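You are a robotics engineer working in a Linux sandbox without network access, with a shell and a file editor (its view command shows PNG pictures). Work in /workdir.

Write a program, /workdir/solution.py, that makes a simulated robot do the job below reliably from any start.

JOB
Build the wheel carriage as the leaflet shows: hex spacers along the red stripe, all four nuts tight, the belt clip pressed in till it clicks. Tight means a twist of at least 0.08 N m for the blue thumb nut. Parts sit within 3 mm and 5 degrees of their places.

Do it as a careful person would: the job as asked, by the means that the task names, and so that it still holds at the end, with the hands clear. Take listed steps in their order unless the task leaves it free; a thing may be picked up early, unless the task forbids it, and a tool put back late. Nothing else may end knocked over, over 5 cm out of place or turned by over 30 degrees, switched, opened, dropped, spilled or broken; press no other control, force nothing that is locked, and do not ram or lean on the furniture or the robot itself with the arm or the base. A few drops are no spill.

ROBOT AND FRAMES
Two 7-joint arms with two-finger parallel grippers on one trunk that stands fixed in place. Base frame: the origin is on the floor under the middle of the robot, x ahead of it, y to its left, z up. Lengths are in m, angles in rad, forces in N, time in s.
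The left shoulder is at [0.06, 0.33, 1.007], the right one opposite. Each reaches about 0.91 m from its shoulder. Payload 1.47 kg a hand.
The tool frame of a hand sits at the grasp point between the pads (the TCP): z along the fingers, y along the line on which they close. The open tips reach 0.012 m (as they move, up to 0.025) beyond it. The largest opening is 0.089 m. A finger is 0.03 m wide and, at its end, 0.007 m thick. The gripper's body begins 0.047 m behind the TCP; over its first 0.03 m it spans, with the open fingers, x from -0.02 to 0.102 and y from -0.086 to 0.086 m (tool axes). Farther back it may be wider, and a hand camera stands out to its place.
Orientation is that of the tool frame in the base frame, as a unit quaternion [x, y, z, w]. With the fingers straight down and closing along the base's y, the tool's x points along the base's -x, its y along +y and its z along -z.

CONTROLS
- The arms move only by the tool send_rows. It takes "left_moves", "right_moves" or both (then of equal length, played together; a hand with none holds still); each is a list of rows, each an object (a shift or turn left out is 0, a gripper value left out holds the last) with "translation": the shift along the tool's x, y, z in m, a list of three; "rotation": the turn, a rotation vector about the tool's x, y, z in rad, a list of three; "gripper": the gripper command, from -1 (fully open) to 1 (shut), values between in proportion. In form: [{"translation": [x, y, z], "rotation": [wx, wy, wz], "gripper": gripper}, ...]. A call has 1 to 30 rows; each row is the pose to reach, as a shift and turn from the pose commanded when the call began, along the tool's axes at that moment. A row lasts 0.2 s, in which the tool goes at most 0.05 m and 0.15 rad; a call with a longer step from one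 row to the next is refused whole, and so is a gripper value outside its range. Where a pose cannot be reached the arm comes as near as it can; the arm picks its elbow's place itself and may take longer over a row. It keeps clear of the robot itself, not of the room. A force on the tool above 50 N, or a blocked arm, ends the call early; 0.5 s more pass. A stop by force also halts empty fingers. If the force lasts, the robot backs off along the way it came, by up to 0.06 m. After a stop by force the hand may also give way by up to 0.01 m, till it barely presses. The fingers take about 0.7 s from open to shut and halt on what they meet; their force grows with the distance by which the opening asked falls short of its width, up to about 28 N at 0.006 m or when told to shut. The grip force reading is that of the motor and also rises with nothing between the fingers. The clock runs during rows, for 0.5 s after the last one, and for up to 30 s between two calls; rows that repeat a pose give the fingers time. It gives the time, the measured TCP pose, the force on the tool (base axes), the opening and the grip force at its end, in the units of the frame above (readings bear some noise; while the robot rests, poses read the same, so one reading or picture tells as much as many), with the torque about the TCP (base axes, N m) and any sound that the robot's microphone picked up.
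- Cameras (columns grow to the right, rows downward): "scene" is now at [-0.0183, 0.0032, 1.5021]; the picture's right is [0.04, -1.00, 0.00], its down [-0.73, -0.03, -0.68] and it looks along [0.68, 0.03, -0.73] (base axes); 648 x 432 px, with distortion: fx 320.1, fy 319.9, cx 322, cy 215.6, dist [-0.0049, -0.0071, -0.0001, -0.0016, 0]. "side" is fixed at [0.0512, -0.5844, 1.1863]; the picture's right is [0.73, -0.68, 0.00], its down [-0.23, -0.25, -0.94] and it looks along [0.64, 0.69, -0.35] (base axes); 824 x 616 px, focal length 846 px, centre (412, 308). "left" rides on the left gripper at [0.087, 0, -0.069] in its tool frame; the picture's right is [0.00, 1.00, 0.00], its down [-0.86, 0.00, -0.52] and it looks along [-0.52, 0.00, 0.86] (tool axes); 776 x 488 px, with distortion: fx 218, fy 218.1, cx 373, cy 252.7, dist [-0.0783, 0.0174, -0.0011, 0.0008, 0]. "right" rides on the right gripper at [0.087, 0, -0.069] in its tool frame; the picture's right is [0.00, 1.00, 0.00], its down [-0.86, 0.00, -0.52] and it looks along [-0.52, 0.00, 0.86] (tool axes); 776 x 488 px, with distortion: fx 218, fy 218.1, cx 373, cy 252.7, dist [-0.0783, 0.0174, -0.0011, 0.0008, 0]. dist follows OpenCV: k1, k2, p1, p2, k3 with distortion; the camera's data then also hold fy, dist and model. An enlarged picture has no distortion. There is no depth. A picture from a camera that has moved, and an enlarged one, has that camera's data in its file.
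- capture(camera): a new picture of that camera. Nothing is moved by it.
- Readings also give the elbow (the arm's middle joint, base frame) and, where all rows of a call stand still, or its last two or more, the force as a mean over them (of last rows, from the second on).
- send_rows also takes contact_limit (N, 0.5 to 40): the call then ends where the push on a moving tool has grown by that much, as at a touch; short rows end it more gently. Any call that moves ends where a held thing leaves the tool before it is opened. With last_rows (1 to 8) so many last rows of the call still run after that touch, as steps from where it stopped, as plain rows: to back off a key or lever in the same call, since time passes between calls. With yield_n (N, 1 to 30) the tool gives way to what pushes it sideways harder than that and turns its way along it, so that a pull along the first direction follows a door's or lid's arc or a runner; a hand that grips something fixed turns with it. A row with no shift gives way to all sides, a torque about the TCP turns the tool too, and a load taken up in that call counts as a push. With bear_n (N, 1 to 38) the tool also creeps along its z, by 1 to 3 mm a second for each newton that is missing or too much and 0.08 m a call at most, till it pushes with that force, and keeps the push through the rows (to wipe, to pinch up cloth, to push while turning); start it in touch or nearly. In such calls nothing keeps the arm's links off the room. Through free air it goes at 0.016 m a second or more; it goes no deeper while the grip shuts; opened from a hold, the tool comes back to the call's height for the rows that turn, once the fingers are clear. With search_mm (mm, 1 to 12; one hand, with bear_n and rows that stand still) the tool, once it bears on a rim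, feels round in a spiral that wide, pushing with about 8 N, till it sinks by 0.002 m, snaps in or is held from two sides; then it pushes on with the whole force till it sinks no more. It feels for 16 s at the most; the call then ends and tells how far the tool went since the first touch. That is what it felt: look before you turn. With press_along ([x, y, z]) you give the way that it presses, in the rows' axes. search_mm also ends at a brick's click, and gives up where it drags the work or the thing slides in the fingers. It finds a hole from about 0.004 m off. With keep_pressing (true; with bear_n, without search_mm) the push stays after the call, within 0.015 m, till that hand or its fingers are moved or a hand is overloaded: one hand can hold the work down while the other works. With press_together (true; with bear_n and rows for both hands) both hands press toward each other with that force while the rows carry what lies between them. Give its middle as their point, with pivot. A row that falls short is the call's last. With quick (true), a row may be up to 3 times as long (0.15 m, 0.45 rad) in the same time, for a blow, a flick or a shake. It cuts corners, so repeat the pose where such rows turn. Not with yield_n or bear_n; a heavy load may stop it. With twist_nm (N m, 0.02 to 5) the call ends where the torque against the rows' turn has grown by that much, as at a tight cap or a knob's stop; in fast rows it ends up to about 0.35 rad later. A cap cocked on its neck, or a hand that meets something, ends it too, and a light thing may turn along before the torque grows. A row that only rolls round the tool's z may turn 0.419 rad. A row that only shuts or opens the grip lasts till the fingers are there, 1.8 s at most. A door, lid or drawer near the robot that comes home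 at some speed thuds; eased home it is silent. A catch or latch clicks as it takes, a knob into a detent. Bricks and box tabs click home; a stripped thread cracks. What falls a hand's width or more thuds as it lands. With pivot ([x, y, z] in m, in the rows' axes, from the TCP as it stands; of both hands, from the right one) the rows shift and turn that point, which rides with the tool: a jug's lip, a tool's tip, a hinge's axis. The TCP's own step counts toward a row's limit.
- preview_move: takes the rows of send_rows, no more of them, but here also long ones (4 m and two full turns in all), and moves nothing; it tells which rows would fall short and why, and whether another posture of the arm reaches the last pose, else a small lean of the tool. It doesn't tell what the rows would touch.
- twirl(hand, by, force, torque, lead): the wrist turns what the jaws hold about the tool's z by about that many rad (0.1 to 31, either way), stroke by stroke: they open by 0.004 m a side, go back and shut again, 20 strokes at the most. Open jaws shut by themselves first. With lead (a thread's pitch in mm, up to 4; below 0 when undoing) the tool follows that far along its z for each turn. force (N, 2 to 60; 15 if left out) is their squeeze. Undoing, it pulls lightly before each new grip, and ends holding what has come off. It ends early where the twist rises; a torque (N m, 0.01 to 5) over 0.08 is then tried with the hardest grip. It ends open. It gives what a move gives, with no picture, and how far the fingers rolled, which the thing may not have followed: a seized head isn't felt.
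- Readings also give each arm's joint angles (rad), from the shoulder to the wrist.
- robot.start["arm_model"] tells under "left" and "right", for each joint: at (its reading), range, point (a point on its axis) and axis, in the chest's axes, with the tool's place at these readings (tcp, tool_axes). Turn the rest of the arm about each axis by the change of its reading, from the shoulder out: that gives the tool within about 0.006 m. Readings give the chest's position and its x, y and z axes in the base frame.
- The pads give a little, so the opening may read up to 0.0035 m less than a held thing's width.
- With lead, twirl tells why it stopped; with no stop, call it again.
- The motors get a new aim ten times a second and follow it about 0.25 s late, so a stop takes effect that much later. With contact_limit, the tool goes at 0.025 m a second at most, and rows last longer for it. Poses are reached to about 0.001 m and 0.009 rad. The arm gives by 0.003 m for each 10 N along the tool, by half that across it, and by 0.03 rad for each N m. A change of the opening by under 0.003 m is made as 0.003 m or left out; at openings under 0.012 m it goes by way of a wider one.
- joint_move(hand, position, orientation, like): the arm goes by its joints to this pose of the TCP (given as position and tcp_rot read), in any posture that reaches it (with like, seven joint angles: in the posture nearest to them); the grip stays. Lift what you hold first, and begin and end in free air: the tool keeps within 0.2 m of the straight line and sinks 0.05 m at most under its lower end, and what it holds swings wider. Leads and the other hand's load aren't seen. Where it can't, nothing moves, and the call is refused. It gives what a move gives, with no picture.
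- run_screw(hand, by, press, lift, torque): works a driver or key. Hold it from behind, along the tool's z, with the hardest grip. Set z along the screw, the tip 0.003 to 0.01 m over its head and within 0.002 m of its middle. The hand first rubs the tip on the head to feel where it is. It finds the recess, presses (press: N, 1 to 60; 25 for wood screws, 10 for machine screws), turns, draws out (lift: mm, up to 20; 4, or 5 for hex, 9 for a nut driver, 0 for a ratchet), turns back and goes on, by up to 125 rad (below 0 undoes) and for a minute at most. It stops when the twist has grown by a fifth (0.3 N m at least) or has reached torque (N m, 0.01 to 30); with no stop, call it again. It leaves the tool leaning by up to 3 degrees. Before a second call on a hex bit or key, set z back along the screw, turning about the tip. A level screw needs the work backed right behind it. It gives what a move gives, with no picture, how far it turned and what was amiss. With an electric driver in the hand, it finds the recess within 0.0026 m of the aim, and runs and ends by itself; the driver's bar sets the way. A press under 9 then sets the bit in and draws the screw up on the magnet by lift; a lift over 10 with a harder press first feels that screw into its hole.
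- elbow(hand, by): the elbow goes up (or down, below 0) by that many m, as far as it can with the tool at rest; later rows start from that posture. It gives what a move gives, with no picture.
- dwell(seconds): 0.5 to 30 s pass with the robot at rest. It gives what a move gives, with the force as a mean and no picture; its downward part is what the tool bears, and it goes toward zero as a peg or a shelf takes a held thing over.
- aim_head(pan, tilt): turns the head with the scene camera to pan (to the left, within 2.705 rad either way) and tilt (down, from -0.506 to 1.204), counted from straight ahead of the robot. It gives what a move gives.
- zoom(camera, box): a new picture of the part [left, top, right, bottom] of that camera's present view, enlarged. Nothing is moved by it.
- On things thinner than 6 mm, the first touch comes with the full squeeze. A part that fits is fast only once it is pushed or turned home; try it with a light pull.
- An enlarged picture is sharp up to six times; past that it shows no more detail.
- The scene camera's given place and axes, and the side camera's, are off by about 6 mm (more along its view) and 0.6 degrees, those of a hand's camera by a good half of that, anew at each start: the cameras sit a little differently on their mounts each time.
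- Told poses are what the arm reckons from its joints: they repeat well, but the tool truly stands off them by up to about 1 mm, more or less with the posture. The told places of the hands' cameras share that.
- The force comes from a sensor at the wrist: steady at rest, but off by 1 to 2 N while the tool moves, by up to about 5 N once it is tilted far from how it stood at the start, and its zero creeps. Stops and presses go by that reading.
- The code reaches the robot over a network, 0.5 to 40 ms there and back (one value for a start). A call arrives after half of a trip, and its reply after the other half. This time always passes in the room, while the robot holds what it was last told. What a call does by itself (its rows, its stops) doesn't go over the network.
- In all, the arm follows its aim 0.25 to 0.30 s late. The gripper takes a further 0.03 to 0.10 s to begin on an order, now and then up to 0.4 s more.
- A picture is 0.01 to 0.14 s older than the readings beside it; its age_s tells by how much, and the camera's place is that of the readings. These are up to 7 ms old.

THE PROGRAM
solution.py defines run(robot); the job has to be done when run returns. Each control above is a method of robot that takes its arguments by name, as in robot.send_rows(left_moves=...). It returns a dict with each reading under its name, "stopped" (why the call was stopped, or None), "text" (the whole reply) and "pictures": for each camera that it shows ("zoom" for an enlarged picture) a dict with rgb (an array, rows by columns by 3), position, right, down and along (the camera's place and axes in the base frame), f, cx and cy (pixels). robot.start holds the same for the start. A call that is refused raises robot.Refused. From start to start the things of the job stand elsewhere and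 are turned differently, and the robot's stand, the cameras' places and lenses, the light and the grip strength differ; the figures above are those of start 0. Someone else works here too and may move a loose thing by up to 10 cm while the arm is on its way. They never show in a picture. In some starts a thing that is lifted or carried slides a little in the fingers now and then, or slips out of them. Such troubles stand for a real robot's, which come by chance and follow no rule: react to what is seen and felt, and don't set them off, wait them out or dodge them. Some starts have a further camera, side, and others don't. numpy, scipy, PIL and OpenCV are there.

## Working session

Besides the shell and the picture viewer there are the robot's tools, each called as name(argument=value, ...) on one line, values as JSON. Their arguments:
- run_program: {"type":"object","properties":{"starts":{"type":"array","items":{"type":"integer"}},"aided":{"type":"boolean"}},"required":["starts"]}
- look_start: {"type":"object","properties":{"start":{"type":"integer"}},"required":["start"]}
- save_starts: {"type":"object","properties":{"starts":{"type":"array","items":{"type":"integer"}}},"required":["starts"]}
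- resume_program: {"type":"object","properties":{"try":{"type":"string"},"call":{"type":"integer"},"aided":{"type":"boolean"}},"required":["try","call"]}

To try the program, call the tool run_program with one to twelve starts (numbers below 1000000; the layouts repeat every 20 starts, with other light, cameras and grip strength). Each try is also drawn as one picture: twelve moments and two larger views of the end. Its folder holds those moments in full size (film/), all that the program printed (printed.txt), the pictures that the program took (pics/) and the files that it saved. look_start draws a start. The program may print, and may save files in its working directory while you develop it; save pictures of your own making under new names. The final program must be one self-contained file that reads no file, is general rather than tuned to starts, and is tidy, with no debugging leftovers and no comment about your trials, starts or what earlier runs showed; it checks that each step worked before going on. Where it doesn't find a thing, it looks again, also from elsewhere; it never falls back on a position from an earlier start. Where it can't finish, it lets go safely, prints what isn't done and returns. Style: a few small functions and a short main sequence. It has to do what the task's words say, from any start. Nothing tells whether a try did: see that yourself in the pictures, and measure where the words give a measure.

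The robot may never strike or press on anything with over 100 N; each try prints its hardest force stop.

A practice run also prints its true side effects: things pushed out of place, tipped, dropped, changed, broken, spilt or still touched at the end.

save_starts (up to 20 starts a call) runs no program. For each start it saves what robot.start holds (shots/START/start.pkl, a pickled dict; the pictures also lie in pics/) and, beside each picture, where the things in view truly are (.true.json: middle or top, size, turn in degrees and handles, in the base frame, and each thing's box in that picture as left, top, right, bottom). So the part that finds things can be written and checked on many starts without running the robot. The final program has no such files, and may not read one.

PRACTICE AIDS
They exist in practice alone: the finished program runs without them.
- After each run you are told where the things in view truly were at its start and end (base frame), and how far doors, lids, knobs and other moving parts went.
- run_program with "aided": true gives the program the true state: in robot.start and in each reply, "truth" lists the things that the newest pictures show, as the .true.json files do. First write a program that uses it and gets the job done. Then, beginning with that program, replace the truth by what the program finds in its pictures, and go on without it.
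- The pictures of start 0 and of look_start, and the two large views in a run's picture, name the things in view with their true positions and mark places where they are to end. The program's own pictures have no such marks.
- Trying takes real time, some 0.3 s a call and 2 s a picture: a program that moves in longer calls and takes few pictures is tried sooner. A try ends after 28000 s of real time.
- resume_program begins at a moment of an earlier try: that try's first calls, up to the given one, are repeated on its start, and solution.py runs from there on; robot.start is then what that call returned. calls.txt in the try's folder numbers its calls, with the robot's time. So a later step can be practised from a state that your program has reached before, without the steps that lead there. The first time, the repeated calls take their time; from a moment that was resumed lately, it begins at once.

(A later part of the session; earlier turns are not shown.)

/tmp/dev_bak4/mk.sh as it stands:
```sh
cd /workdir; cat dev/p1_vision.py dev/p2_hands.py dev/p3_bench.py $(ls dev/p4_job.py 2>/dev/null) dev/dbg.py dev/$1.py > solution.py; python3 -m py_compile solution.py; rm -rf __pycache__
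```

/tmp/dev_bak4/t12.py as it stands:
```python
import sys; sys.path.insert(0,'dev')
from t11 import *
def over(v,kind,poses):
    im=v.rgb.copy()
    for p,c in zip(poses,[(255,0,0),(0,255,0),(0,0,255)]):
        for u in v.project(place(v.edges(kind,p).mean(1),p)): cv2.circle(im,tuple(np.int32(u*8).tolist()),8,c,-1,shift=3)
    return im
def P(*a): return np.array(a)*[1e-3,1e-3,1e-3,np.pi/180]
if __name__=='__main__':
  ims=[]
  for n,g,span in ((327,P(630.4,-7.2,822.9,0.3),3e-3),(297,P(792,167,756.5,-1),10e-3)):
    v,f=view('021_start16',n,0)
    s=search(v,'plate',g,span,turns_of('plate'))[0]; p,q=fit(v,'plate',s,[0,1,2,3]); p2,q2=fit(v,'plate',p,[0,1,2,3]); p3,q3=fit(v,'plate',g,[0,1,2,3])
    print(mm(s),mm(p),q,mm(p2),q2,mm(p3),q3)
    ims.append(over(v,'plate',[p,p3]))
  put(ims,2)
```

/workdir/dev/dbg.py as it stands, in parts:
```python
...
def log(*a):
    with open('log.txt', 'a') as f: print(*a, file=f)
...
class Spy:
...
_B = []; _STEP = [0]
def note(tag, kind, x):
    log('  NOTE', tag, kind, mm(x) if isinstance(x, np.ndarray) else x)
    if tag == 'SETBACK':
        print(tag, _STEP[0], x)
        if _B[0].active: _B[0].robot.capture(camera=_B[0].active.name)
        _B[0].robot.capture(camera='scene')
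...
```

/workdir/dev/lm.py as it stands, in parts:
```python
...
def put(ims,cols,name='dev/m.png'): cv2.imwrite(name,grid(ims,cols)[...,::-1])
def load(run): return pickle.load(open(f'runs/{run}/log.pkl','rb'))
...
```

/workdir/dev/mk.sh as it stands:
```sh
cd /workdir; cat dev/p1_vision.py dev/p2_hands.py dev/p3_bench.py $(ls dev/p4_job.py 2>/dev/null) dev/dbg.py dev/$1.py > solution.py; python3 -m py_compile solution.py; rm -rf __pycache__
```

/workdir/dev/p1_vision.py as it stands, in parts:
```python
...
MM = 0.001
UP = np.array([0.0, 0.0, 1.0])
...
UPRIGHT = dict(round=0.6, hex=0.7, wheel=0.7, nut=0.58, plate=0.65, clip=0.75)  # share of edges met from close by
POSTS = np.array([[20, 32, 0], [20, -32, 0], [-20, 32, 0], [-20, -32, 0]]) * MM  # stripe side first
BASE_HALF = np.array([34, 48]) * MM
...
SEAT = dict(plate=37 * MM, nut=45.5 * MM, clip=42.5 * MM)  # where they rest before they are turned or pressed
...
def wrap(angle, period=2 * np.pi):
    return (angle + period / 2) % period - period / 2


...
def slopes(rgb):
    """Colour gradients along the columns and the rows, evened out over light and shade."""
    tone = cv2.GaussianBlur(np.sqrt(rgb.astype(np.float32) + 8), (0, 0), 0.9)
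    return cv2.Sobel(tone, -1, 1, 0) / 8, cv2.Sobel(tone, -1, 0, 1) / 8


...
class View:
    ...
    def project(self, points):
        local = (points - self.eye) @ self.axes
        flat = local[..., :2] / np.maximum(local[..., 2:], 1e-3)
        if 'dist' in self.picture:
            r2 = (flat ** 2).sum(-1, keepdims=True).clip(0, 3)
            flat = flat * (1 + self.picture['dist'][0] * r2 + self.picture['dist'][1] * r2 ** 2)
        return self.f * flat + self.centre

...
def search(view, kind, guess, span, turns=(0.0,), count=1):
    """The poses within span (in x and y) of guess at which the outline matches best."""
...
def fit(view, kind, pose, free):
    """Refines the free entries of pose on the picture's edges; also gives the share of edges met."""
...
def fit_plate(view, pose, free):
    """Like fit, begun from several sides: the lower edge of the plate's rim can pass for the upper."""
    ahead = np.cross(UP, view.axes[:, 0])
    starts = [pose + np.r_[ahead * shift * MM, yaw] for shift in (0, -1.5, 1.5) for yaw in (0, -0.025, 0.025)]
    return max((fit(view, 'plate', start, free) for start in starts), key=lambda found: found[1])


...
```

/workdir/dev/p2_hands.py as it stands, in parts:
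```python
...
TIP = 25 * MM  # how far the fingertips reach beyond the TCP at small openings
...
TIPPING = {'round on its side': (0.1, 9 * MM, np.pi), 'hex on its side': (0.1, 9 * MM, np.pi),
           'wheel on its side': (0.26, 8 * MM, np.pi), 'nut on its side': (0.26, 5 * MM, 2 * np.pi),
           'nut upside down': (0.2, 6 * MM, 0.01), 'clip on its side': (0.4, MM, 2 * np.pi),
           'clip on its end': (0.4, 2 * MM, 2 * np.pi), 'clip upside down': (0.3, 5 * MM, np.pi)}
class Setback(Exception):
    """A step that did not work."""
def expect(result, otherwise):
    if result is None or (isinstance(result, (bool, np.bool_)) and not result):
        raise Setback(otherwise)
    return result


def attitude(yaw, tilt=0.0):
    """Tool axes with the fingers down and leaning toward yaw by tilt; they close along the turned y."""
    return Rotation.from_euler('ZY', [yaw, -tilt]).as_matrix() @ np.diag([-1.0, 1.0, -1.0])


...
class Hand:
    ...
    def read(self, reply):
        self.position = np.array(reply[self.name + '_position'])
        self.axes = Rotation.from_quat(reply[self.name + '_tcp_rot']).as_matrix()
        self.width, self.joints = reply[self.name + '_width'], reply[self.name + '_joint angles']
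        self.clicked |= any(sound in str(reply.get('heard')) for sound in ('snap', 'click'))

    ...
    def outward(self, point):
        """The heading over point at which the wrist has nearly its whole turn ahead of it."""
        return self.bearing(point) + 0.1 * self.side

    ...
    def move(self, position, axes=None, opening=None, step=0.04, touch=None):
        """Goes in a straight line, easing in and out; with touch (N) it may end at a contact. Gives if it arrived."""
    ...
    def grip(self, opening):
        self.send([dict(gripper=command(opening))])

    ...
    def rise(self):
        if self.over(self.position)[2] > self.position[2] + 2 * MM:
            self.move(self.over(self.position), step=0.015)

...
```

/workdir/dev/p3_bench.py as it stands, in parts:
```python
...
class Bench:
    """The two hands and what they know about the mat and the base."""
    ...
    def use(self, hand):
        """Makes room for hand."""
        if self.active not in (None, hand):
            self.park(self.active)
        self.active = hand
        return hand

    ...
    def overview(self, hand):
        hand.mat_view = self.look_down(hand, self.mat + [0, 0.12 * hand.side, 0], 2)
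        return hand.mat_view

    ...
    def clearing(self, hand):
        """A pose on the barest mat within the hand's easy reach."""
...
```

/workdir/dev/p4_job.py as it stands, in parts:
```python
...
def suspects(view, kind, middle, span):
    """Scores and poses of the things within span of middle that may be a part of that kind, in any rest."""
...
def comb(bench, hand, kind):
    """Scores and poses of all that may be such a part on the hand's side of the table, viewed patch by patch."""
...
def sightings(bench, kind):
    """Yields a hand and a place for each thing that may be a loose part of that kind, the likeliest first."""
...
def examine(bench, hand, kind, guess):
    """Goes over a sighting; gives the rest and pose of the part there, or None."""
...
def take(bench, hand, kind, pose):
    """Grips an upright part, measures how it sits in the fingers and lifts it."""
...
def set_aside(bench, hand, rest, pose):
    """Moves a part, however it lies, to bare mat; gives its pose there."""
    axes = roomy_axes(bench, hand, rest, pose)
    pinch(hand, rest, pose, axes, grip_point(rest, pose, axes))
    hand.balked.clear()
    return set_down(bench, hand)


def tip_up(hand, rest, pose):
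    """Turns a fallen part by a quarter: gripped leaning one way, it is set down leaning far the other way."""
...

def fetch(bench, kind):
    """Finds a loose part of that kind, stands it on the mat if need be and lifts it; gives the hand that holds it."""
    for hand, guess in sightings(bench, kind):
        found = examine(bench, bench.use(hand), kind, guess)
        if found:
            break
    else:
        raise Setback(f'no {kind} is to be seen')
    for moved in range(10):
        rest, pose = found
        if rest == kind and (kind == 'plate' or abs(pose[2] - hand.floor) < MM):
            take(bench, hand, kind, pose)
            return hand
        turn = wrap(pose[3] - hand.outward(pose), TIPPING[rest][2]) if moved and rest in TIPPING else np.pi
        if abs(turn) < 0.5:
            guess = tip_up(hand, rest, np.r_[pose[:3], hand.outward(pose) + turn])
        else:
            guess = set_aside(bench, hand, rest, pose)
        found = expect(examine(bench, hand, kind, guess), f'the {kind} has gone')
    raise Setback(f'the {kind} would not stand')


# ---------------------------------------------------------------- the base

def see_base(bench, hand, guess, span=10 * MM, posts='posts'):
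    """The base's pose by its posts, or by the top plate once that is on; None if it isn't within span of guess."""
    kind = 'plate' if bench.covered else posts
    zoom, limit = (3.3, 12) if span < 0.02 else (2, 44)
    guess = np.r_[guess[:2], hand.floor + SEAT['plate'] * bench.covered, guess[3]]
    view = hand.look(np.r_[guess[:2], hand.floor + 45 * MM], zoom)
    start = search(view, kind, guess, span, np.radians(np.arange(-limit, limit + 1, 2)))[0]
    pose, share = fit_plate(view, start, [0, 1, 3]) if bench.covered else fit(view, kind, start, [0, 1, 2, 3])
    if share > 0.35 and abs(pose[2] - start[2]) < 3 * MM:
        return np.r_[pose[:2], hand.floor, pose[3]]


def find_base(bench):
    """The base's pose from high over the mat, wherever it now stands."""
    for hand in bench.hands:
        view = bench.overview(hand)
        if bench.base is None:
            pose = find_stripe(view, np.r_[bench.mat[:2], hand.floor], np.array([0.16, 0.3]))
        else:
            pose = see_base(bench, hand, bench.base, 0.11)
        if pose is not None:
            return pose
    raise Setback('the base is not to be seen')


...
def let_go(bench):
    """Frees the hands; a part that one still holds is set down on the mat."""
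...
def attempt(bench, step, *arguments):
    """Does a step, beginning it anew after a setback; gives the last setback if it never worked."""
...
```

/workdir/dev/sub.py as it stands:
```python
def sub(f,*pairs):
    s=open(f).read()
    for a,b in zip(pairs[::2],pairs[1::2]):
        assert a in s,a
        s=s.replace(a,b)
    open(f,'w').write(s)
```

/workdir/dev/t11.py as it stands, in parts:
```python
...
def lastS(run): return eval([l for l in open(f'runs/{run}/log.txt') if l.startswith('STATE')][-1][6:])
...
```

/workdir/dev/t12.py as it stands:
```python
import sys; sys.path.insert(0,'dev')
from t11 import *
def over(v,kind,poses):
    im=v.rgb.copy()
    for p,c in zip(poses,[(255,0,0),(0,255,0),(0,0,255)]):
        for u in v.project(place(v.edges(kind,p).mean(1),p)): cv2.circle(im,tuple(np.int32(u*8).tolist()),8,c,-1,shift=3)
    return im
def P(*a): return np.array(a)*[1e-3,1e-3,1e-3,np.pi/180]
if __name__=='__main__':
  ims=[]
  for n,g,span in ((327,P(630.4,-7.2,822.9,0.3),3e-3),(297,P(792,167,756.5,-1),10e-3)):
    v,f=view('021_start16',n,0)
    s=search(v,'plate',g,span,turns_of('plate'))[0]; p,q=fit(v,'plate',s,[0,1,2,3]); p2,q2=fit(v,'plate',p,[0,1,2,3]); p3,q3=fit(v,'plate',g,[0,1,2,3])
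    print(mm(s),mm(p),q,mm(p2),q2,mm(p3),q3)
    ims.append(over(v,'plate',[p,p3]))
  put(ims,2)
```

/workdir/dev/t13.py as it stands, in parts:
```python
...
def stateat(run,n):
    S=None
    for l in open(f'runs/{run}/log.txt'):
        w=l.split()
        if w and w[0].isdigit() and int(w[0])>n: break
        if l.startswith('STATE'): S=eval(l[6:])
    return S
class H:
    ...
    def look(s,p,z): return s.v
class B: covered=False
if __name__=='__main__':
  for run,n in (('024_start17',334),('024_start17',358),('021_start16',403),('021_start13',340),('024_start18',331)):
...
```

View /workdir/dev/m.png

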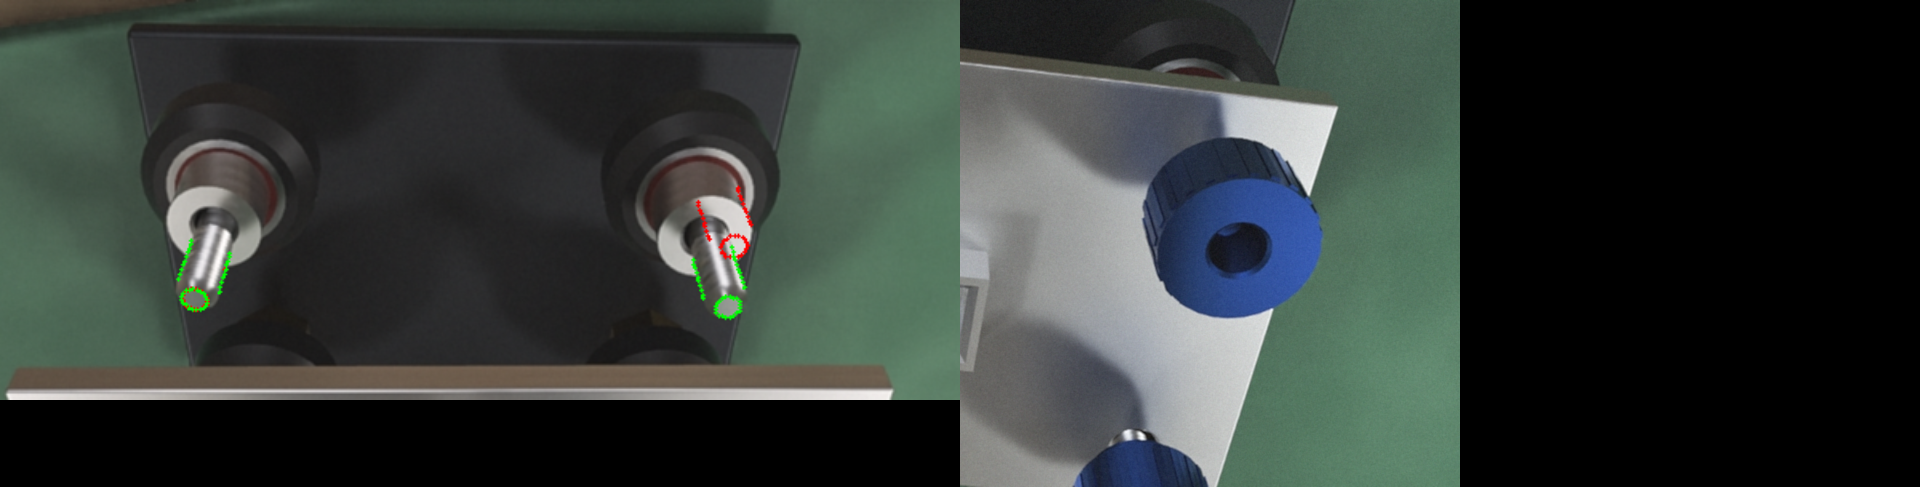

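```bash
cd /workdir; cat > /tmp/ed.py <<'E'
import sys; sys.path.insert(0,'dev')
from sub import sub
s=open('dev/p4_job.py').read()
a=s.index('def see_base'); b=s.index('def find_base')
s=s[:a]+'''def see_base(bench, hand, guess, span=10 * MM, posts='posts'):
    """The base's pose by its posts, or by the top plate once that is on; None if it isn't within span of guess."""
    kind = 'plate' if bench.covered else posts
    zoom, turns = (3.3, np.arange(-12, 13)) if span < 0.02 else (2, np.arange(-44, 45, 2))
    guess = np.r_[guess[:2], hand.floor + SEAT['plate'] * bench.covered, guess[3]]
    view = hand.look(np.r_[guess[:2], hand.floor + 45 * MM], zoom)
    fits = [fit_plate(view, start, [0, 1, 3]) if bench.covered else fit(view, kind, start, [0, 1, 2, 3])
            for start in (guess, *search(view, kind, guess, span, np.radians(turns)))]
    pose, share = max(fits, key=lambda found: found[1])
    if share > BASE_SEEN[kind] and abs(pose[2] - guess[2]) < 3 * MM:
        return np.r_[pose[:2], hand.floor, pose[3]]


'''+s[b:]
a=s.index('def fetch'); b=s.index('# ---------------------------------------------------------------- the base')
s=s[:a]+'''def stand_up(bench, hand, kind, rest, pose):
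    """Sets a part upright on the mat, if it isn't; gives its pose then."""
    for moved in range(10):
        if rest == kind and (kind == 'plate' or abs(pose[2] - hand.floor) < MM):
            return pose
        turn = wrap(pose[3] - hand.outward(pose), TIPPING[rest][2]) if moved and rest in TIPPING else np.pi
        if abs(turn) < 0.5:
            guess = tip_up(hand, rest, np.r_[pose[:3], hand.outward(pose) + turn])
        else:
            guess = set_aside(bench, hand, rest, pose)
        rest, pose = expect(examine(bench, hand, kind, guess), f'the {kind} has gone')
    raise Setback(f'the {kind} would not stand')


def fetch(bench, kind):
    """Finds a loose part of that kind and lifts it; gives the hand that holds it."""
    for hand, guess in sightings(bench, kind):
        found = examine(bench, bench.use(hand), kind, guess)
        if found:
            take(bench, hand, kind, stand_up(bench, hand, kind, *found))
            return hand
    raise Setback(f'no {kind} is to be seen')


'''+s[b:]
open('dev/p4_job.py','w').write(s)
sub('dev/p1_vision.py','''POSTS = np.array([[20''','''BASE_SEEN = {'posts': 0.4, 'near posts': 0.58, 'plate': 0.35}  # the same for the marks that tell the base's pose
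POSTS = np.array([[20''')
E
python3 /tmp/ed.py; cat > dev/e13.py <<'E'
WORD = dict(round='round', hex='hex', wheel='wheel', nut='nut', clip='clip')
def things(robot, kind): return [t for t in robot.truth if WORD[kind] in t['name']]
@guard
def run(robot):
    robot = Spy(robot); b = Bench(robot); _B.append(b)
    y = [t for t in robot.truth if 'base' in t['name']][0]['centre'][1]
    plan = {-8: ['round'] * 5, -5: ['hex'] * 5, 7: ['wheel', 'nut', 'nut', 'wheel', 'nut'], -13: ['clip'] * 5}
    plan = plan[min(plan, key=lambda k: abs(k - y * 1e3))]
    attempt(b, get_ready); attempt(b, bring_base); hand = None
    for i, kind in enumerate(plan):
        out = [kind]; log('== %d drop %s' % (30 + i, kind))
        try:
            b.upset = False
            if hand is None or hand.hold is None or kind != plan[i - 1]:
                let_go(b); hand = fetch(b, kind)
            goal = b.clearing(hand)
            hand.move(goal[:3] + [0, 0, (0.05, 0.075, 0.03)[i % 3] + TIP], attitude(goal[3], (0.8, 0.5, 1.0, 0.7, 0.9)[i]))
            hand.hold = None; hand.grip(hand.width + 0.01); hand.rise()
            found = comb(b, hand, kind); b.overview(hand); robot.capture(camera='scene')
            T = things(robot, kind); log('TRUTH', T)
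            t = min(T, key=lambda t: np.linalg.norm(np.array(t['centre'][:2]) - goal[:2]) - 1.0 * (abs(t.get('tilt') or 0) > 30))
            c = np.array(t['centre']); out.append('rolled %d tilt %s' % (1e3 * np.linalg.norm(c[:2] - goal[:2]), t.get('tilt')))
            far = lambda p: min(np.linalg.norm(np.array(u['centre'][:2]) - p[:2]) for u in T)
            near = sorted([(q, p.tolist()) for q, _, p in found if np.linalg.norm(p[:2] - c[:2]) < 0.008])
            out.append('comb %s false %s' % (near and round(float(near[-1][0]), 2), sorted([round(float(q), 2) for q, _, p in found if far(p) > 0.02])[::-1][:4]))
            guess = np.array(near[-1][1]) if near else np.r_[c[:2], hand.floor, 0]
            for k in range(4):
                try:
                    n0 = robot.n; r = expect(examine(b, hand, kind, guess), 'not seen'); out.append(r[0])
                    take(b, hand, kind, stand_up(b, hand, kind, *r)); out.append('OK %d calls' % (robot.n - n0)); break
                except Setback as e:
                    out.append(str(e)); note('SETBACK2', kind, e); let_go(b); b.overview(hand); T = things(robot, kind)
                    c = np.array(min(T, key=lambda t: np.linalg.norm(np.array(t['centre'][:2]) - c[:2]) - 1.0 * (abs(t.get('tilt') or 0) > 30))['centre']); guess = np.r_[c[:2], hand.floor, 0]
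        except Setback as e:
            out.append('X ' + str(e)); let_go(b)
        print(' | '.join(out))
E
sh dev/mk.sh e13; python3 - <<'E'
import json,glob
for f in glob.glob('/workdir/shots/*/pics/*scene*.true.json')[:1]+glob.glob('/workdir/shots/*/*scene*.true.json')[:1]:
    d=json.load(open(f)); d=d if isinstance(d,list) else list(d.values())[0]; print(f,[x for x in d if 'clip' in x['name']], [x['name'] for x in d][:3])
E
grep -h TRUTH runs/0{09,1?}*/log.txt | grep -v "None)" | tail -2 | cut -c1-300
```

```text
TRUTH set yaw -2.2 [('base plate', [0.614, -0.014, 0.774], -93.0, 0, [0.748, 0.8]), (' top plate', [0.614, -0.014, 0.79], -92.0, 0, [0.785, 0.795]), (' thumb nut', [0.635, 0.017, 0.796], -96.0, 0, [0.79, 0.802]), (' belt clip', [0.614, -0.013, 0.802], -92.0, 1, [0.793, 0.812])]
TRUTH end yaw -2.2 [('base plate', [0.614, -0.014, 0.774], -93.0, 0, [0.748, 0.8]), (' top plate', [0.614, -0.014, 0.79], -93.0, 0, [0.785, 0.795]), (' thumb nut', [0.636, 0.017, 0.796], -96.0, 0, [0.79, 0.802]), (' belt clip', [0.614, -0.014, 0.799], -93.0, 0, [0.789, 0.808])]Traceback (most recent call last):
  File "<stdin>", line 3, in <module>
TypeError: 'float' object is not iterable
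```

run_program(starts=[17,18,19,20], aided=true)

```text
start 17: the program ran to its end; ended at 755 s after 460 calls; force stops 0; side effects: none; picture: runs/025_start17/film.png
truly, at the start (base frame, m): carriage base plate middle [0.748, -0.008, 0.774], turned -89.0 degrees; round spacer middle [0.631, 0.086, 0.752], turned -89.0 degrees; round spacer middle [0.63, 0.178, 0.752], turned -89.0 degrees; black guide wheel middle [0.639, -0.099, 0.753], turned -89.0 degrees; round spacer middle [0.63, 0.132, 0.752], turned -89.0 degrees; round spacer middle [0.629, 0.224, 0.752], turned -89.0 degrees; black guide wheel middle [0.64, -0.154, 0.753], turned -89.0 degrees; brass hex spacer middle [0.686, 0.087, 0.752], turned -89.0 degrees; brass hex spacer middle [0.685, 0.179, 0.752], turned -89.0 degrees; black guide wheel middle [0.641, -0.209, 0.753], turned -89.0 degrees; brass hex spacer middle [0.685, 0.133, 0.752], turned -89.0 degrees; brass hex spacer middle [0.684, 0.225, 0.752], turned -89.0 degrees; black guide wheel middle [0.641, -0.264, 0.753], turned -89.0 degrees; carriage top plate middle [0.8, 0.168, 0.762], turned -89.0 degrees; blue thumb nut middle [0.704, -0.103, 0.754], turned -89.0 degrees; blue thumb nut middle [0.705, -0.155, 0.754], turned -89.0 degrees
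truly, at the end (base frame, m): carriage base plate middle [0.636, -0.007, 0.774], turned -90.0 degrees; round spacer middle [0.764, 0.156, 0.752], turned -115.0 degrees; round spacer middle [0.748, 0.219, 0.752], turned -97.0 degrees; black guide wheel middle [0.639, -0.099, 0.753], turned -89.0 degrees; round spacer middle [0.762, 0.197, 0.754], turned -79.0 degrees; round spacer middle [0.629, 0.224, 0.752], turned -89.0 degrees; black guide wheel middle [0.64, -0.154, 0.753], turned -89.0 degrees; brass hex spacer middle [0.686, 0.087, 0.752], turned -89.0 degrees; brass hex spacer middle [0.685, 0.179, 0.752], turned -89.0 degrees; black guide wheel middle [0.641, -0.209, 0.753], turned -89.0 degrees; brass hex spacer middle [0.685, 0.133, 0.752], turned -89.0 degrees; brass hex spacer middle [0.684, 0.225, 0.752], turned -89.0 degrees; black guide wheel middle [0.641, -0.264, 0.753], turned -89.0 degrees; carriage top plate middle [0.799, 0.17, 0.762], turned -87.0 degrees; blue thumb nut middle [0.704, -0.103, 0.754], turned -89.0 degrees; blue thumb nut middle [0.705, -0.155, 0.754], turned -89.0 degrees
round | rolled 21 tilt 0 | comb 1.0 false [1.0, 0.76, 0.74, 0.71] | round | OK 8 calls
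round | rolled 32 tilt 180 | comb 1.0 false [1.0, 0.74, 0.74, 0.71] | round | the fingers met something beside the round | round | the fingers met something beside the round | round | the fingers met something beside the round | round | the fingers met something beside the round
round | rolled 9 tilt 90 | comb 0.67 false [1.0, 0.73, 0.73, 0.72] | round on its side | a part slipped out of the fingers | round on its side | the fingers met something beside the round on its side | round on its side | the fingers met something beside the round on its side | round on its side | the fingers met something beside the round on its side
round | rolled 39 tilt 90 | comb 1.0 false [0.74, 0.72, 0.7, 0.69] | round on its side | the fingers met something beside the round on its side | round on its side | the fingers met something beside the round on its side | round on its side | the fingers met something beside the round on its side | round on its side | the fingers met something beside the round on its side
round | X the fingers met something beside the round

start 18: the program ran to its end; ended at 669 s after 436 calls; force stops 0; side effects: carriage spacer21 is still touched; picture: runs/025_start18/film.png
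truly, at the start (base frame, m): carriage base plate middle [0.733, -0.005, 0.774], turned -93.0 degrees; round spacer middle [0.623, 0.096, 0.752], turned -93.0 degrees; round spacer middle [0.628, 0.188, 0.752], turned -93.0 degrees; black guide wheel middle [0.619, -0.089, 0.753], turned -93.0 degrees; round spacer middle [0.625, 0.142, 0.752], turned -93.0 degrees; round spacer middle [0.63, 0.234, 0.752], turned -93.0 degrees; black guide wheel middle [0.616, -0.144, 0.753], turned -93.0 degrees; brass hex spacer middle [0.678, 0.093, 0.752], turned -93.0 degrees; brass hex spacer middle [0.683, 0.185, 0.752], turned -93.0 degrees; black guide wheel middle [0.613, -0.199, 0.753], turned -93.0 degrees; brass hex spacer middle [0.68, 0.139, 0.752], turned -93.0 degrees; brass hex spacer middle [0.685, 0.231, 0.752], turned -93.0 degrees; black guide wheel middle [0.611, -0.254, 0.753], turned -93.0 degrees; carriage top plate middle [0.797, 0.167, 0.762], turned -93.0 degrees; blue thumb nut middle [0.684, -0.097, 0.754], turned -93.0 degrees; blue thumb nut middle [0.681, -0.149, 0.754], turned -93.0 degrees
truly, at the end (base frame, m): carriage base plate middle [0.623, 0.001, 0.774], turned -90.0 degrees; round spacer middle [0.623, 0.096, 0.752], turned -93.0 degrees; round spacer middle [0.628, 0.188, 0.752], turned -93.0 degrees; black guide wheel middle [0.619, -0.089, 0.753], turned -93.0 degrees; round spacer middle [0.625, 0.142, 0.752], turned -93.0 degrees; round spacer middle [0.63, 0.234, 0.752], turned -93.0 degrees; black guide wheel middle [0.616, -0.144, 0.753], turned -93.0 degrees; brass hex spacer middle [0.765, 0.2, 0.754], turned -93.0 degrees; brass hex spacer middle [0.677, 0.183, 0.826], turned 52.0 degrees; black guide wheel middle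 [0.645, -0.218, 0.753], turned -95.0 degrees; brass hex spacer middle [0.802, 0.219, 0.754], turned -111.0 degrees; brass hex spacer middle [0.685, 0.231, 0.752], turned -93.0 degrees; black guide wheel middle [0.611, -0.254, 0.753], turned -93.0 degrees; carriage top plate middle [0.797, 0.167, 0.762], turned -93.0 degrees; blue thumb nut middle [0.684, -0.097, 0.754], turned -93.0 degrees; blue thumb nut middle [0.681, -0.149, 0.754], turned -93.0 degrees
hex | rolled 37 tilt 90 | comb 0.75 false [0.74, 0.74, 0.73, 0.7] | hex on its side | the fingers met something beside the hex on its side | hex on its side | the fingers met something beside the hex on its side | hex on its side | the fingers met something beside the hex on its side | hex on its side | the fingers met something beside the hex on its side
hex | rolled 46 tilt 90 | comb 0.76 false [0.73, 0.73, 0.73, 0.71] | hex on its side | the fingers met something beside the hex on its side | hex on its side | the fingers met something beside the hex on its side | hex on its side | the fingers met something beside the hex on its side | hex on its side | the fingers met something beside the hex on its side
hex | rolled 14 tilt 90 | comb 0.91 false [0.74, 0.74, 0.73, 0.72] | hex on its side | OK 35 calls
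hex | rolled 42 tilt 180 | comb 1.0 false [0.74, 0.73, 0.73, 0.71] | hex | the fingers met something beside the hex | hex | OK 9 calls
hex | rolled 36 tilt 90 | comb 0.92 false [0.74, 0.74, 0.73, 0.72] | hex on its side | OK 37 calls

start 19: the program ran to its end; ended at 601 s after 432 calls; force stops 0; side effects: none; picture: runs/025_start19/film.png
truly, at the start (base frame, m): carriage base plate middle [0.739, 0.007, 0.774], turned -91.0 degrees; round spacer middle [0.626, 0.104, 0.752], turned -91.0 degrees; round spacer middle [0.628, 0.196, 0.752], turned -91.0 degrees; black guide wheel middle [0.627, -0.081, 0.753], turned -91.0 degrees; round spacer middle [0.627, 0.15, 0.752], turned -91.0 degrees; round spacer middle [0.628, 0.242, 0.752], turned -91.0 degrees; black guide wheel middle [0.626, -0.136, 0.753], turned -91.0 degrees; brass hex spacer middle [0.681, 0.103, 0.752], turned -91.0 degrees; brass hex spacer middle [0.682, 0.195, 0.752], turned -91.0 degrees; black guide wheel middle [0.625, -0.191, 0.753], turned -91.0 degrees; brass hex spacer middle [0.682, 0.149, 0.752], turned -91.0 degrees; brass hex spacer middle [0.683, 0.241, 0.752], turned -91.0 degrees; black guide wheel middle [0.624, -0.246, 0.753], turned -91.0 degrees; carriage top plate middle [0.797, 0.181, 0.762], turned -91.0 degrees; blue thumb nut middle [0.692, -0.087, 0.754], turned -91.0 degrees; blue thumb nut middle [0.691, -0.139, 0.754], turned -91.0 degrees
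truly, at the end (base frame, m): carriage base plate middle [0.621, 0.005, 0.774], turned -90.0 degrees; round spacer middle [0.626, 0.104, 0.752], turned -91.0 degrees; round spacer middle [0.628, 0.196, 0.752], turned -91.0 degrees; black guide wheel middle [0.66, -0.164, 0.753], turned 2.0 degrees; round spacer middle [0.627, 0.15, 0.752], turned -91.0 degrees; round spacer middle [0.628, 0.242, 0.752], turned -91.0 degrees; black guide wheel middle [0.754, -0.161, 0.753], turned -93.0 degrees; brass hex spacer middle [0.681, 0.103, 0.752], turned -91.0 degrees; brass hex spacer middle [0.683, 0.195, 0.752], turned -91.0 degrees; black guide wheel middle [0.625, -0.191, 0.753], turned -91.0 degrees; brass hex spacer middle [0.682, 0.149, 0.752], turned -91.0 degrees; brass hex spacer middle [0.683, 0.241, 0.752], turned -91.0 degrees; black guide wheel middle [0.624, -0.246, 0.753], turned -91.0 degrees; carriage top plate middle [0.797, 0.181, 0.762], turned -91.0 degrees; blue thumb nut middle [0.771, -0.176, 0.755], turned -96.0 degrees; blue thumb nut middle [0.811, -0.23, 0.755], turned 75.0 degrees
wheel | rolled 57 tilt 180 | comb 1.0 false [0.8, 0.72, 0.64, 0.63] | wheel | OK 8 calls
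nut | rolled 45 tilt 90 | comb 0.93 false [1.0, 1.0, 1.0, 1.0] | nut on its side | the fingers met something beside the nut on its side | nut on its side | OK 37 calls
nut | rolled 36 tilt 90 | comb 0.91 false [1.0, 1.0, 1.0, 1.0] | nut on its side | the fingers met something beside the nut on its side | nut on its side | the fingers met something beside the nut on its side | nut on its side | the fingers met something beside the nut on its side | nut on its side | the fingers met something beside the nut on its side
wheel | rolled 54 tilt 180 | comb 1.0 false [0.75, 0.73, 0.71, 0.66] | wheel | OK 8 calls
nut | rolled 18 tilt 90 | comb 0.92 false [1.0, 1.0, 1.0, 1.0] | nut on its side | the grip missed the nut on its side | nut on its side | the fingers met something beside the nut on its side | nut on its side | the fingers met something beside the nut on its side | nut on its side | the fingers met something beside the nut on its side

start 20: the program ran to its end; ended at 137 s after 98 calls; force stops 0; side effects: none; picture: runs/025_start20/film.png
truly, at the start (base frame, m): carriage base plate middle [0.735, -0.013, 0.774], turned -90.0 degrees; round spacer middle [0.62, 0.082, 0.752], turned -90.0 degrees; round spacer middle [0.619, 0.174, 0.752], turned -90.0 degrees; black guide wheel middle [0.625, -0.103, 0.753], turned -90.0 degrees; round spacer middle [0.62, 0.128, 0.752], turned -90.0 degrees; round spacer middle [0.619, 0.22, 0.752], turned -90.0 degrees; black guide wheel middle [0.625, -0.158, 0.753], turned -90.0 degrees; brass hex spacer middle [0.675, 0.082, 0.752], turned -90.0 degrees; brass hex spacer middle [0.674, 0.174, 0.752], turned -90.0 degrees; black guide wheel middle [0.625, -0.213, 0.753], turned -90.0 degrees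; brass hex spacer middle [0.675, 0.128, 0.752], turned -90.0 degrees; brass hex spacer middle [0.674, 0.22, 0.752], turned -90.0 degrees; black guide wheel middle [0.625, -0.268, 0.753], turned -90.0 degrees; carriage top plate middle [0.789, 0.162, 0.762], turned -90.0 degrees; blue thumb nut middle [0.69, -0.108, 0.754], turned -90.0 degrees; blue thumb nut middle [0.69, -0.16, 0.754], turned -90.0 degrees
truly, at the end (base frame, m): carriage base plate middle [0.63, -0.015, 0.774], turned -90.0 degrees; round spacer middle [0.62, 0.082, 0.752], turned -90.0 degrees; round spacer middle [0.619, 0.174, 0.752], turned -90.0 degrees; black guide wheel middle [0.625, -0.103, 0.753], turned -90.0 degrees; round spacer middle [0.62, 0.128, 0.752], turned -90.0 degrees; round spacer middle [0.619, 0.22, 0.752], turned -90.0 degrees; black guide wheel middle [0.625, -0.158, 0.753], turned -90.0 degrees; brass hex spacer middle [0.675, 0.082, 0.752], turned -90.0 degrees; brass hex spacer middle [0.674, 0.174, 0.752], turned -90.0 degrees; black guide wheel middle [0.625, -0.213, 0.753], turned -90.0 degrees; brass hex spacer middle [0.675, 0.128, 0.752], turned -90.0 degrees; brass hex spacer middle [0.674, 0.22, 0.752], turned -90.0 degrees; black guide wheel middle [0.625, -0.268, 0.753], turned -90.0 degrees; carriage top plate middle [0.789, 0.162, 0.762], turned -90.0 degrees; blue thumb nut middle [0.69, -0.108, 0.754], turned -90.0 degrees; blue thumb nut middle [0.69, -0.16, 0.754], turned -90.0 degrees
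Traceback (most recent call last):
  File "solution.py", line 1177, in run
    try: f(robot)
         ~^^^^^^^
  File "solution.py", line 1203, in run
    t = min(T, key=lambda t: np.linalg.norm(np.array(t['centre'][:2]) - goal[:2]) - 1.0 * (abs(t.get('tilt') or 0) > 30))
ValueError: min() iterable argument is empty
```

```bash
cd /workdir; for s in 17 18 19; do echo == $s; grep -B4 "SETBACK2" runs/025_start$s/log.txt | grep -v "zoom\|^--\|fit " | sed -e 's/send_rows //; s/ T \[[^]]*\]//; s/ el \[.*real [0-9]*//; s/stopped in row \([0-9]*\).*/STOP\1/; s/, / /g; s/np.float32//' | awk '/contact_limit|match/{print} /SETBACK2/{print "   -> " $4,$5,$6,$7}' | cut -c1-130 | awk 'NR<=14'; done
```

```text
== 17
140 left 23 {'contact_limit': 3} p [765.2 154.8 785.6] e [-8.2 -3.3 0.2] F [-0.1 -0.3 1.2] w 21.6 0.1 STOP18
   -> the fingers met something
150 left 23 {'contact_limit': 3} p [765.6 156.0 785.9] e [21.8 -4.7 0.0] F [-0.2 0.1 1.4] w 22.4 0.1 STOP18
   -> the fingers met something
160 left 23 {'contact_limit': 3} p [766.2 157.3 787.9] e [51.9 -9.1 -0.1] F [-0.2 0.1 0.9] w 21.6 0.0 STOP17
   -> the fingers met something
171 left 23 {'contact_limit': 3} p [765.2 155.0 786.4] e [141.7 4.5 -0.1] F [-0.2 -0.1 1.5] w 21.6 0.3 STOP18
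   -> the fingers met something
   -> a part slipped out
  NOTE match ('round on its side' (0.63)) [764.0 197.5 747.36 97.5]
320 left 23 {'contact_limit': 3} p [764.6 197.5 785.8] e [7.5 -2.5 0.1] F [0.1 0.4 1.1] w 22.4 0.0 STOP17
   -> the fingers met something
  NOTE match ('round on its side' (0.63)) [763.5 198.0 747.36 90.0]
332 left 23 {'contact_limit': 3} p [763.6 196.0 785.4] e [89.9 7.9 -0.2] F [0.5 0.3 0.9] w 22.0 0.2 STOP18
== 18
  NOTE match ('hex on its side' (0.73)) [765.01 201.68 748.35 0.0]
104 left 23 {'contact_limit': 3} p [765.7 201.9 785.9] e [0.1 -2.4 -0.1] F [0.2 -0.1 0.2] w 24.9 0.0 STOP18
   -> the fingers met something
  NOTE match ('hex on its side' (0.73)) [765.5 201.5 748.35 0.0]
116 left 23 {'contact_limit': 3} p [765.9 199.5 785.3] e [90.3 10.5 0.1] F [-0.5 0.1 1.1] w 22.5 0.3 STOP19
   -> the fingers met something
  NOTE match ('hex on its side' (0.75)) [765.5 201.5 748.35 0.0]
128 left 23 {'contact_limit': 3} p [766.4 201.5 786.0] e [0.1 -2.4 0.2] F [0.5 -0.2 0.8] w 24.3 0.2 STOP18
   -> the fingers met something
  NOTE match ('hex on its side' (0.74)) [765.5 201.5 748.35 0.0]
140 left 23 {'contact_limit': 3} p [766.2 199.1 785.2] e [90.1 10.1 -0.1] F [-0.2 0.0 1.2] w 24.9 0.0 STOP18
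   -> the fingers met something
  NOTE match ('hex on its side' (0.73)) [765.01 201.68 748.35 0.0]
195 left 23 {'contact_limit': 3} p [765.4 201.6 785.9] e [0.1 -2.3 -0.2] F [0.2 0.4 1.1] w 24.3 0.1 STOP18
== 19
  NOTE match ('nut on its side' (0.95)) [769.71 -194.42 747.42 45.0]
160 right 23 {'contact_limit': 3} p [770.8 -195.3 792.3] e [-45.1 -5.8 0.2] F [-0.6 -0.1 1.4] w 25.5 0.0 STOP17
   -> the fingers met something
  NOTE match ('nut on its side' (0.95)) [771.71 -174.92 747.42 165.0]
241 right 23 {'contact_limit': 3} p [772.4 -175.8 791.1] e [-14.8 -4.5 0.0] F [-0.2 0.2 1.2] w 26.4 0.1 STOP16
   -> the fingers met something
  NOTE match ('nut on its side' (0.95)) [771.5 -174.5 747.42 172.5]
253 right 23 {'contact_limit': 3} p [772.1 -172.3 793.3] e [-97.3 13.8 0.0] F [-0.4 -0.2 1.8] w 25.5 0.1 STOP16
   -> the fingers met something
  NOTE match ('nut on its side' (0.94)) [771.5 -175.0 747.42 165.0]
266 right 23 {'contact_limit': 3} p [773.2 -174.6 791.2] e [-15.2 -4.8 -0.2] F [-0.1 0.3 1.4] w 26.1 0.0 STOP16
   -> the fingers met something
  NOTE match ('nut on its side' (0.96)) [771.5 -175.0 747.42 165.0]
278 right 23 {'contact_limit': 3} p [772.9 -173.2 791.9] e [-105.2 9.2 -0.0] F [-0.4 -0.3 1.9] w 26.4 0.1 STOP17
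```

```bash
cd /workdir; cat > dev/t14.py <<'E'
import sys; sys.path.insert(0,'dev')
from t13 import *
def combpics(run,step):
    ns=[];on=False
    for l in open(f'runs/{run}/log.txt'):
        w=l.split()
        if w[0]=='==': on=w[1]==str(step)
        if on and w[1:2]==['zoom']: ns.append(int(w[0]))
    return next(ns[i:i+25] for i in range(len(ns)) if ns[i+24]-ns[i]==24)
def recomb(run,step,kind,h):
    st=lastS(run); mat=np.array(st[0]); ns=iter(combpics(run,step)); out=[]
    for x in np.arange(-0.16, 0.17, 0.08):
        for y in np.arange(0, 0.33, 0.08):
            n=next(ns); v,f=view(run,n,h); m=np.r_[mat[:2]+[x,y*(1-2*h)],f,0]
            out+=[(q,p,v) for q,p in suspects(v,kind,m,0.043)]
    return sorted(out,key=lambda o:-o[0])
def tiles(out):
    ims=[]
    for q,p,v in out:
        u=v.project(p[:3]+0.005*UP); im=cv2.getRectSubPix(v.rgb,(130,130),tuple(u.tolist())); cv2.putText(im,'%.2f'%q,(2,12),0,0.45,(255,255,0),1); cv2.putText(im,'%d %d'%(p[0]*1e3,p[1]*1e3),(2,126),0,0.4,(255,255,0),1); ims.append(im)
    return ims
if __name__=='__main__':
    ims=[]
    for run,step,kind in (('025_start18',30,'hex'),('025_start17',32,'round')):
        o=recomb(run,step,kind,0); print(len(o)); t=tiles(o[:24]); ims+=t+[t[0]*0]*(24-len(t))
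    put(ims,12)
E
sed -i 's/^def lastS(run): .*/def lastS(run):\n    L=[l for l in open(f"runs\/{run}\/log.txt") if l.startswith("STATE")] or [l for l in open(f"runs\/024{run[3:]}\/log.txt") if l.startswith("STATE")]\n    return eval(L[-1][6:])/' dev/t11.py; python3 dev/t14.py; grep -B12 "SETBACK2.*\(slipped\|missed\)" runs/025_start1[79]/log.txt | grep -v "zoom\|fit " | sed -e 's/runs.025_start//; s/.log.txt//; s/send_rows //; s/ T \[[^]]*\]//; s/ el \[.*real [0-9]*//; s/stopped in row \([0-9]*\).*/STOP\1/; s/, / /g; s/np.float32//' | cut -c1-125
```

```text
39
29
17-299 left 8  p [710.1 264.5 848.0] e [-8.1 -0.1 0.0] F [-0.4 0.3 0.1] w 21.6 0.0  
17-  NOTE match ('round on its side' (0.63)) [729.0 164.5 747.36 82.5]
17-302 left 8  p [728.7 164.7 846.9] e [-7.6 -0.0 -0.1] F [0.0 0.4 0.1] w 21.6 0.1  
17-303 left 23 {'contact_limit': 3} p [728.8 165.6 774.2] e [-7.6 -0.0 -0.1] F [0.0 0.2 0.0] w 21.6 0.0  
17-304 left 1  p [728.8 165.2 774.5] e [-7.6 0.0 0.3] F [-0.6 0.0 1.3] w 9.2 27.5  
17-305 left 11  p [729.0 165.3 846.4] e [-7.6 0.4 0.3] F [0.0 0.3 -0.1] w 9.2 28.1  
17-306 left 30  p [729.8 164.9 848.2] e [127.1 0.6 0.1] F [0.0 0.2 0.1] w 9.2 28.2  
17-307 left 30  p [730.8 165.1 849.6] e [-98.4 0.3 0.4] F [-0.1 0.1 0.2] w 0.0 22.4 STOP28
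17:  NOTE SETBACK2 round a part slipped out of the fingers
--
19-TRUTH [{'name': 'blue thumb nut' 'centre': [0.771 -0.176 0.755] 'size': [0.016 0.016 0.012] 'yaw': -96.0 'tilt': 90 'foot_
19-383 right 11  p [745.8 -234.5 847.2] e [2.4 -0.2 -0.0] F [0.2 0.2 0.6] w 26.4 0.0  
19-385 right 8  p [726.2 -334.3 847.6] e [2.4 -0.2 -0.0] F [0.2 0.1 0.8] w 26.4 0.0  
19-  NOTE match ('nut on its side' (0.95)) [745.71 -233.92 747.42 15.0]
19-388 right 19  p [746.0 -234.0 846.8] e [-74.7 0.0 -0.2] F [-0.2 0.1 0.9] w 26.4 0.1  
19-389 right 23 {'contact_limit': 3} p [745.2 -234.1 774.0] e [-75.2 -0.0 -0.3] F [0.0 0.2 0.8] w 26.4 0.2  
19-390 right 1  p [745.4 -234.1 773.8] e [-75.2 0.0 0.0] F [0.1 0.3 0.6] w 0.0 22.3  
19:  NOTE SETBACK2 nut the grip missed the nut on its side
```

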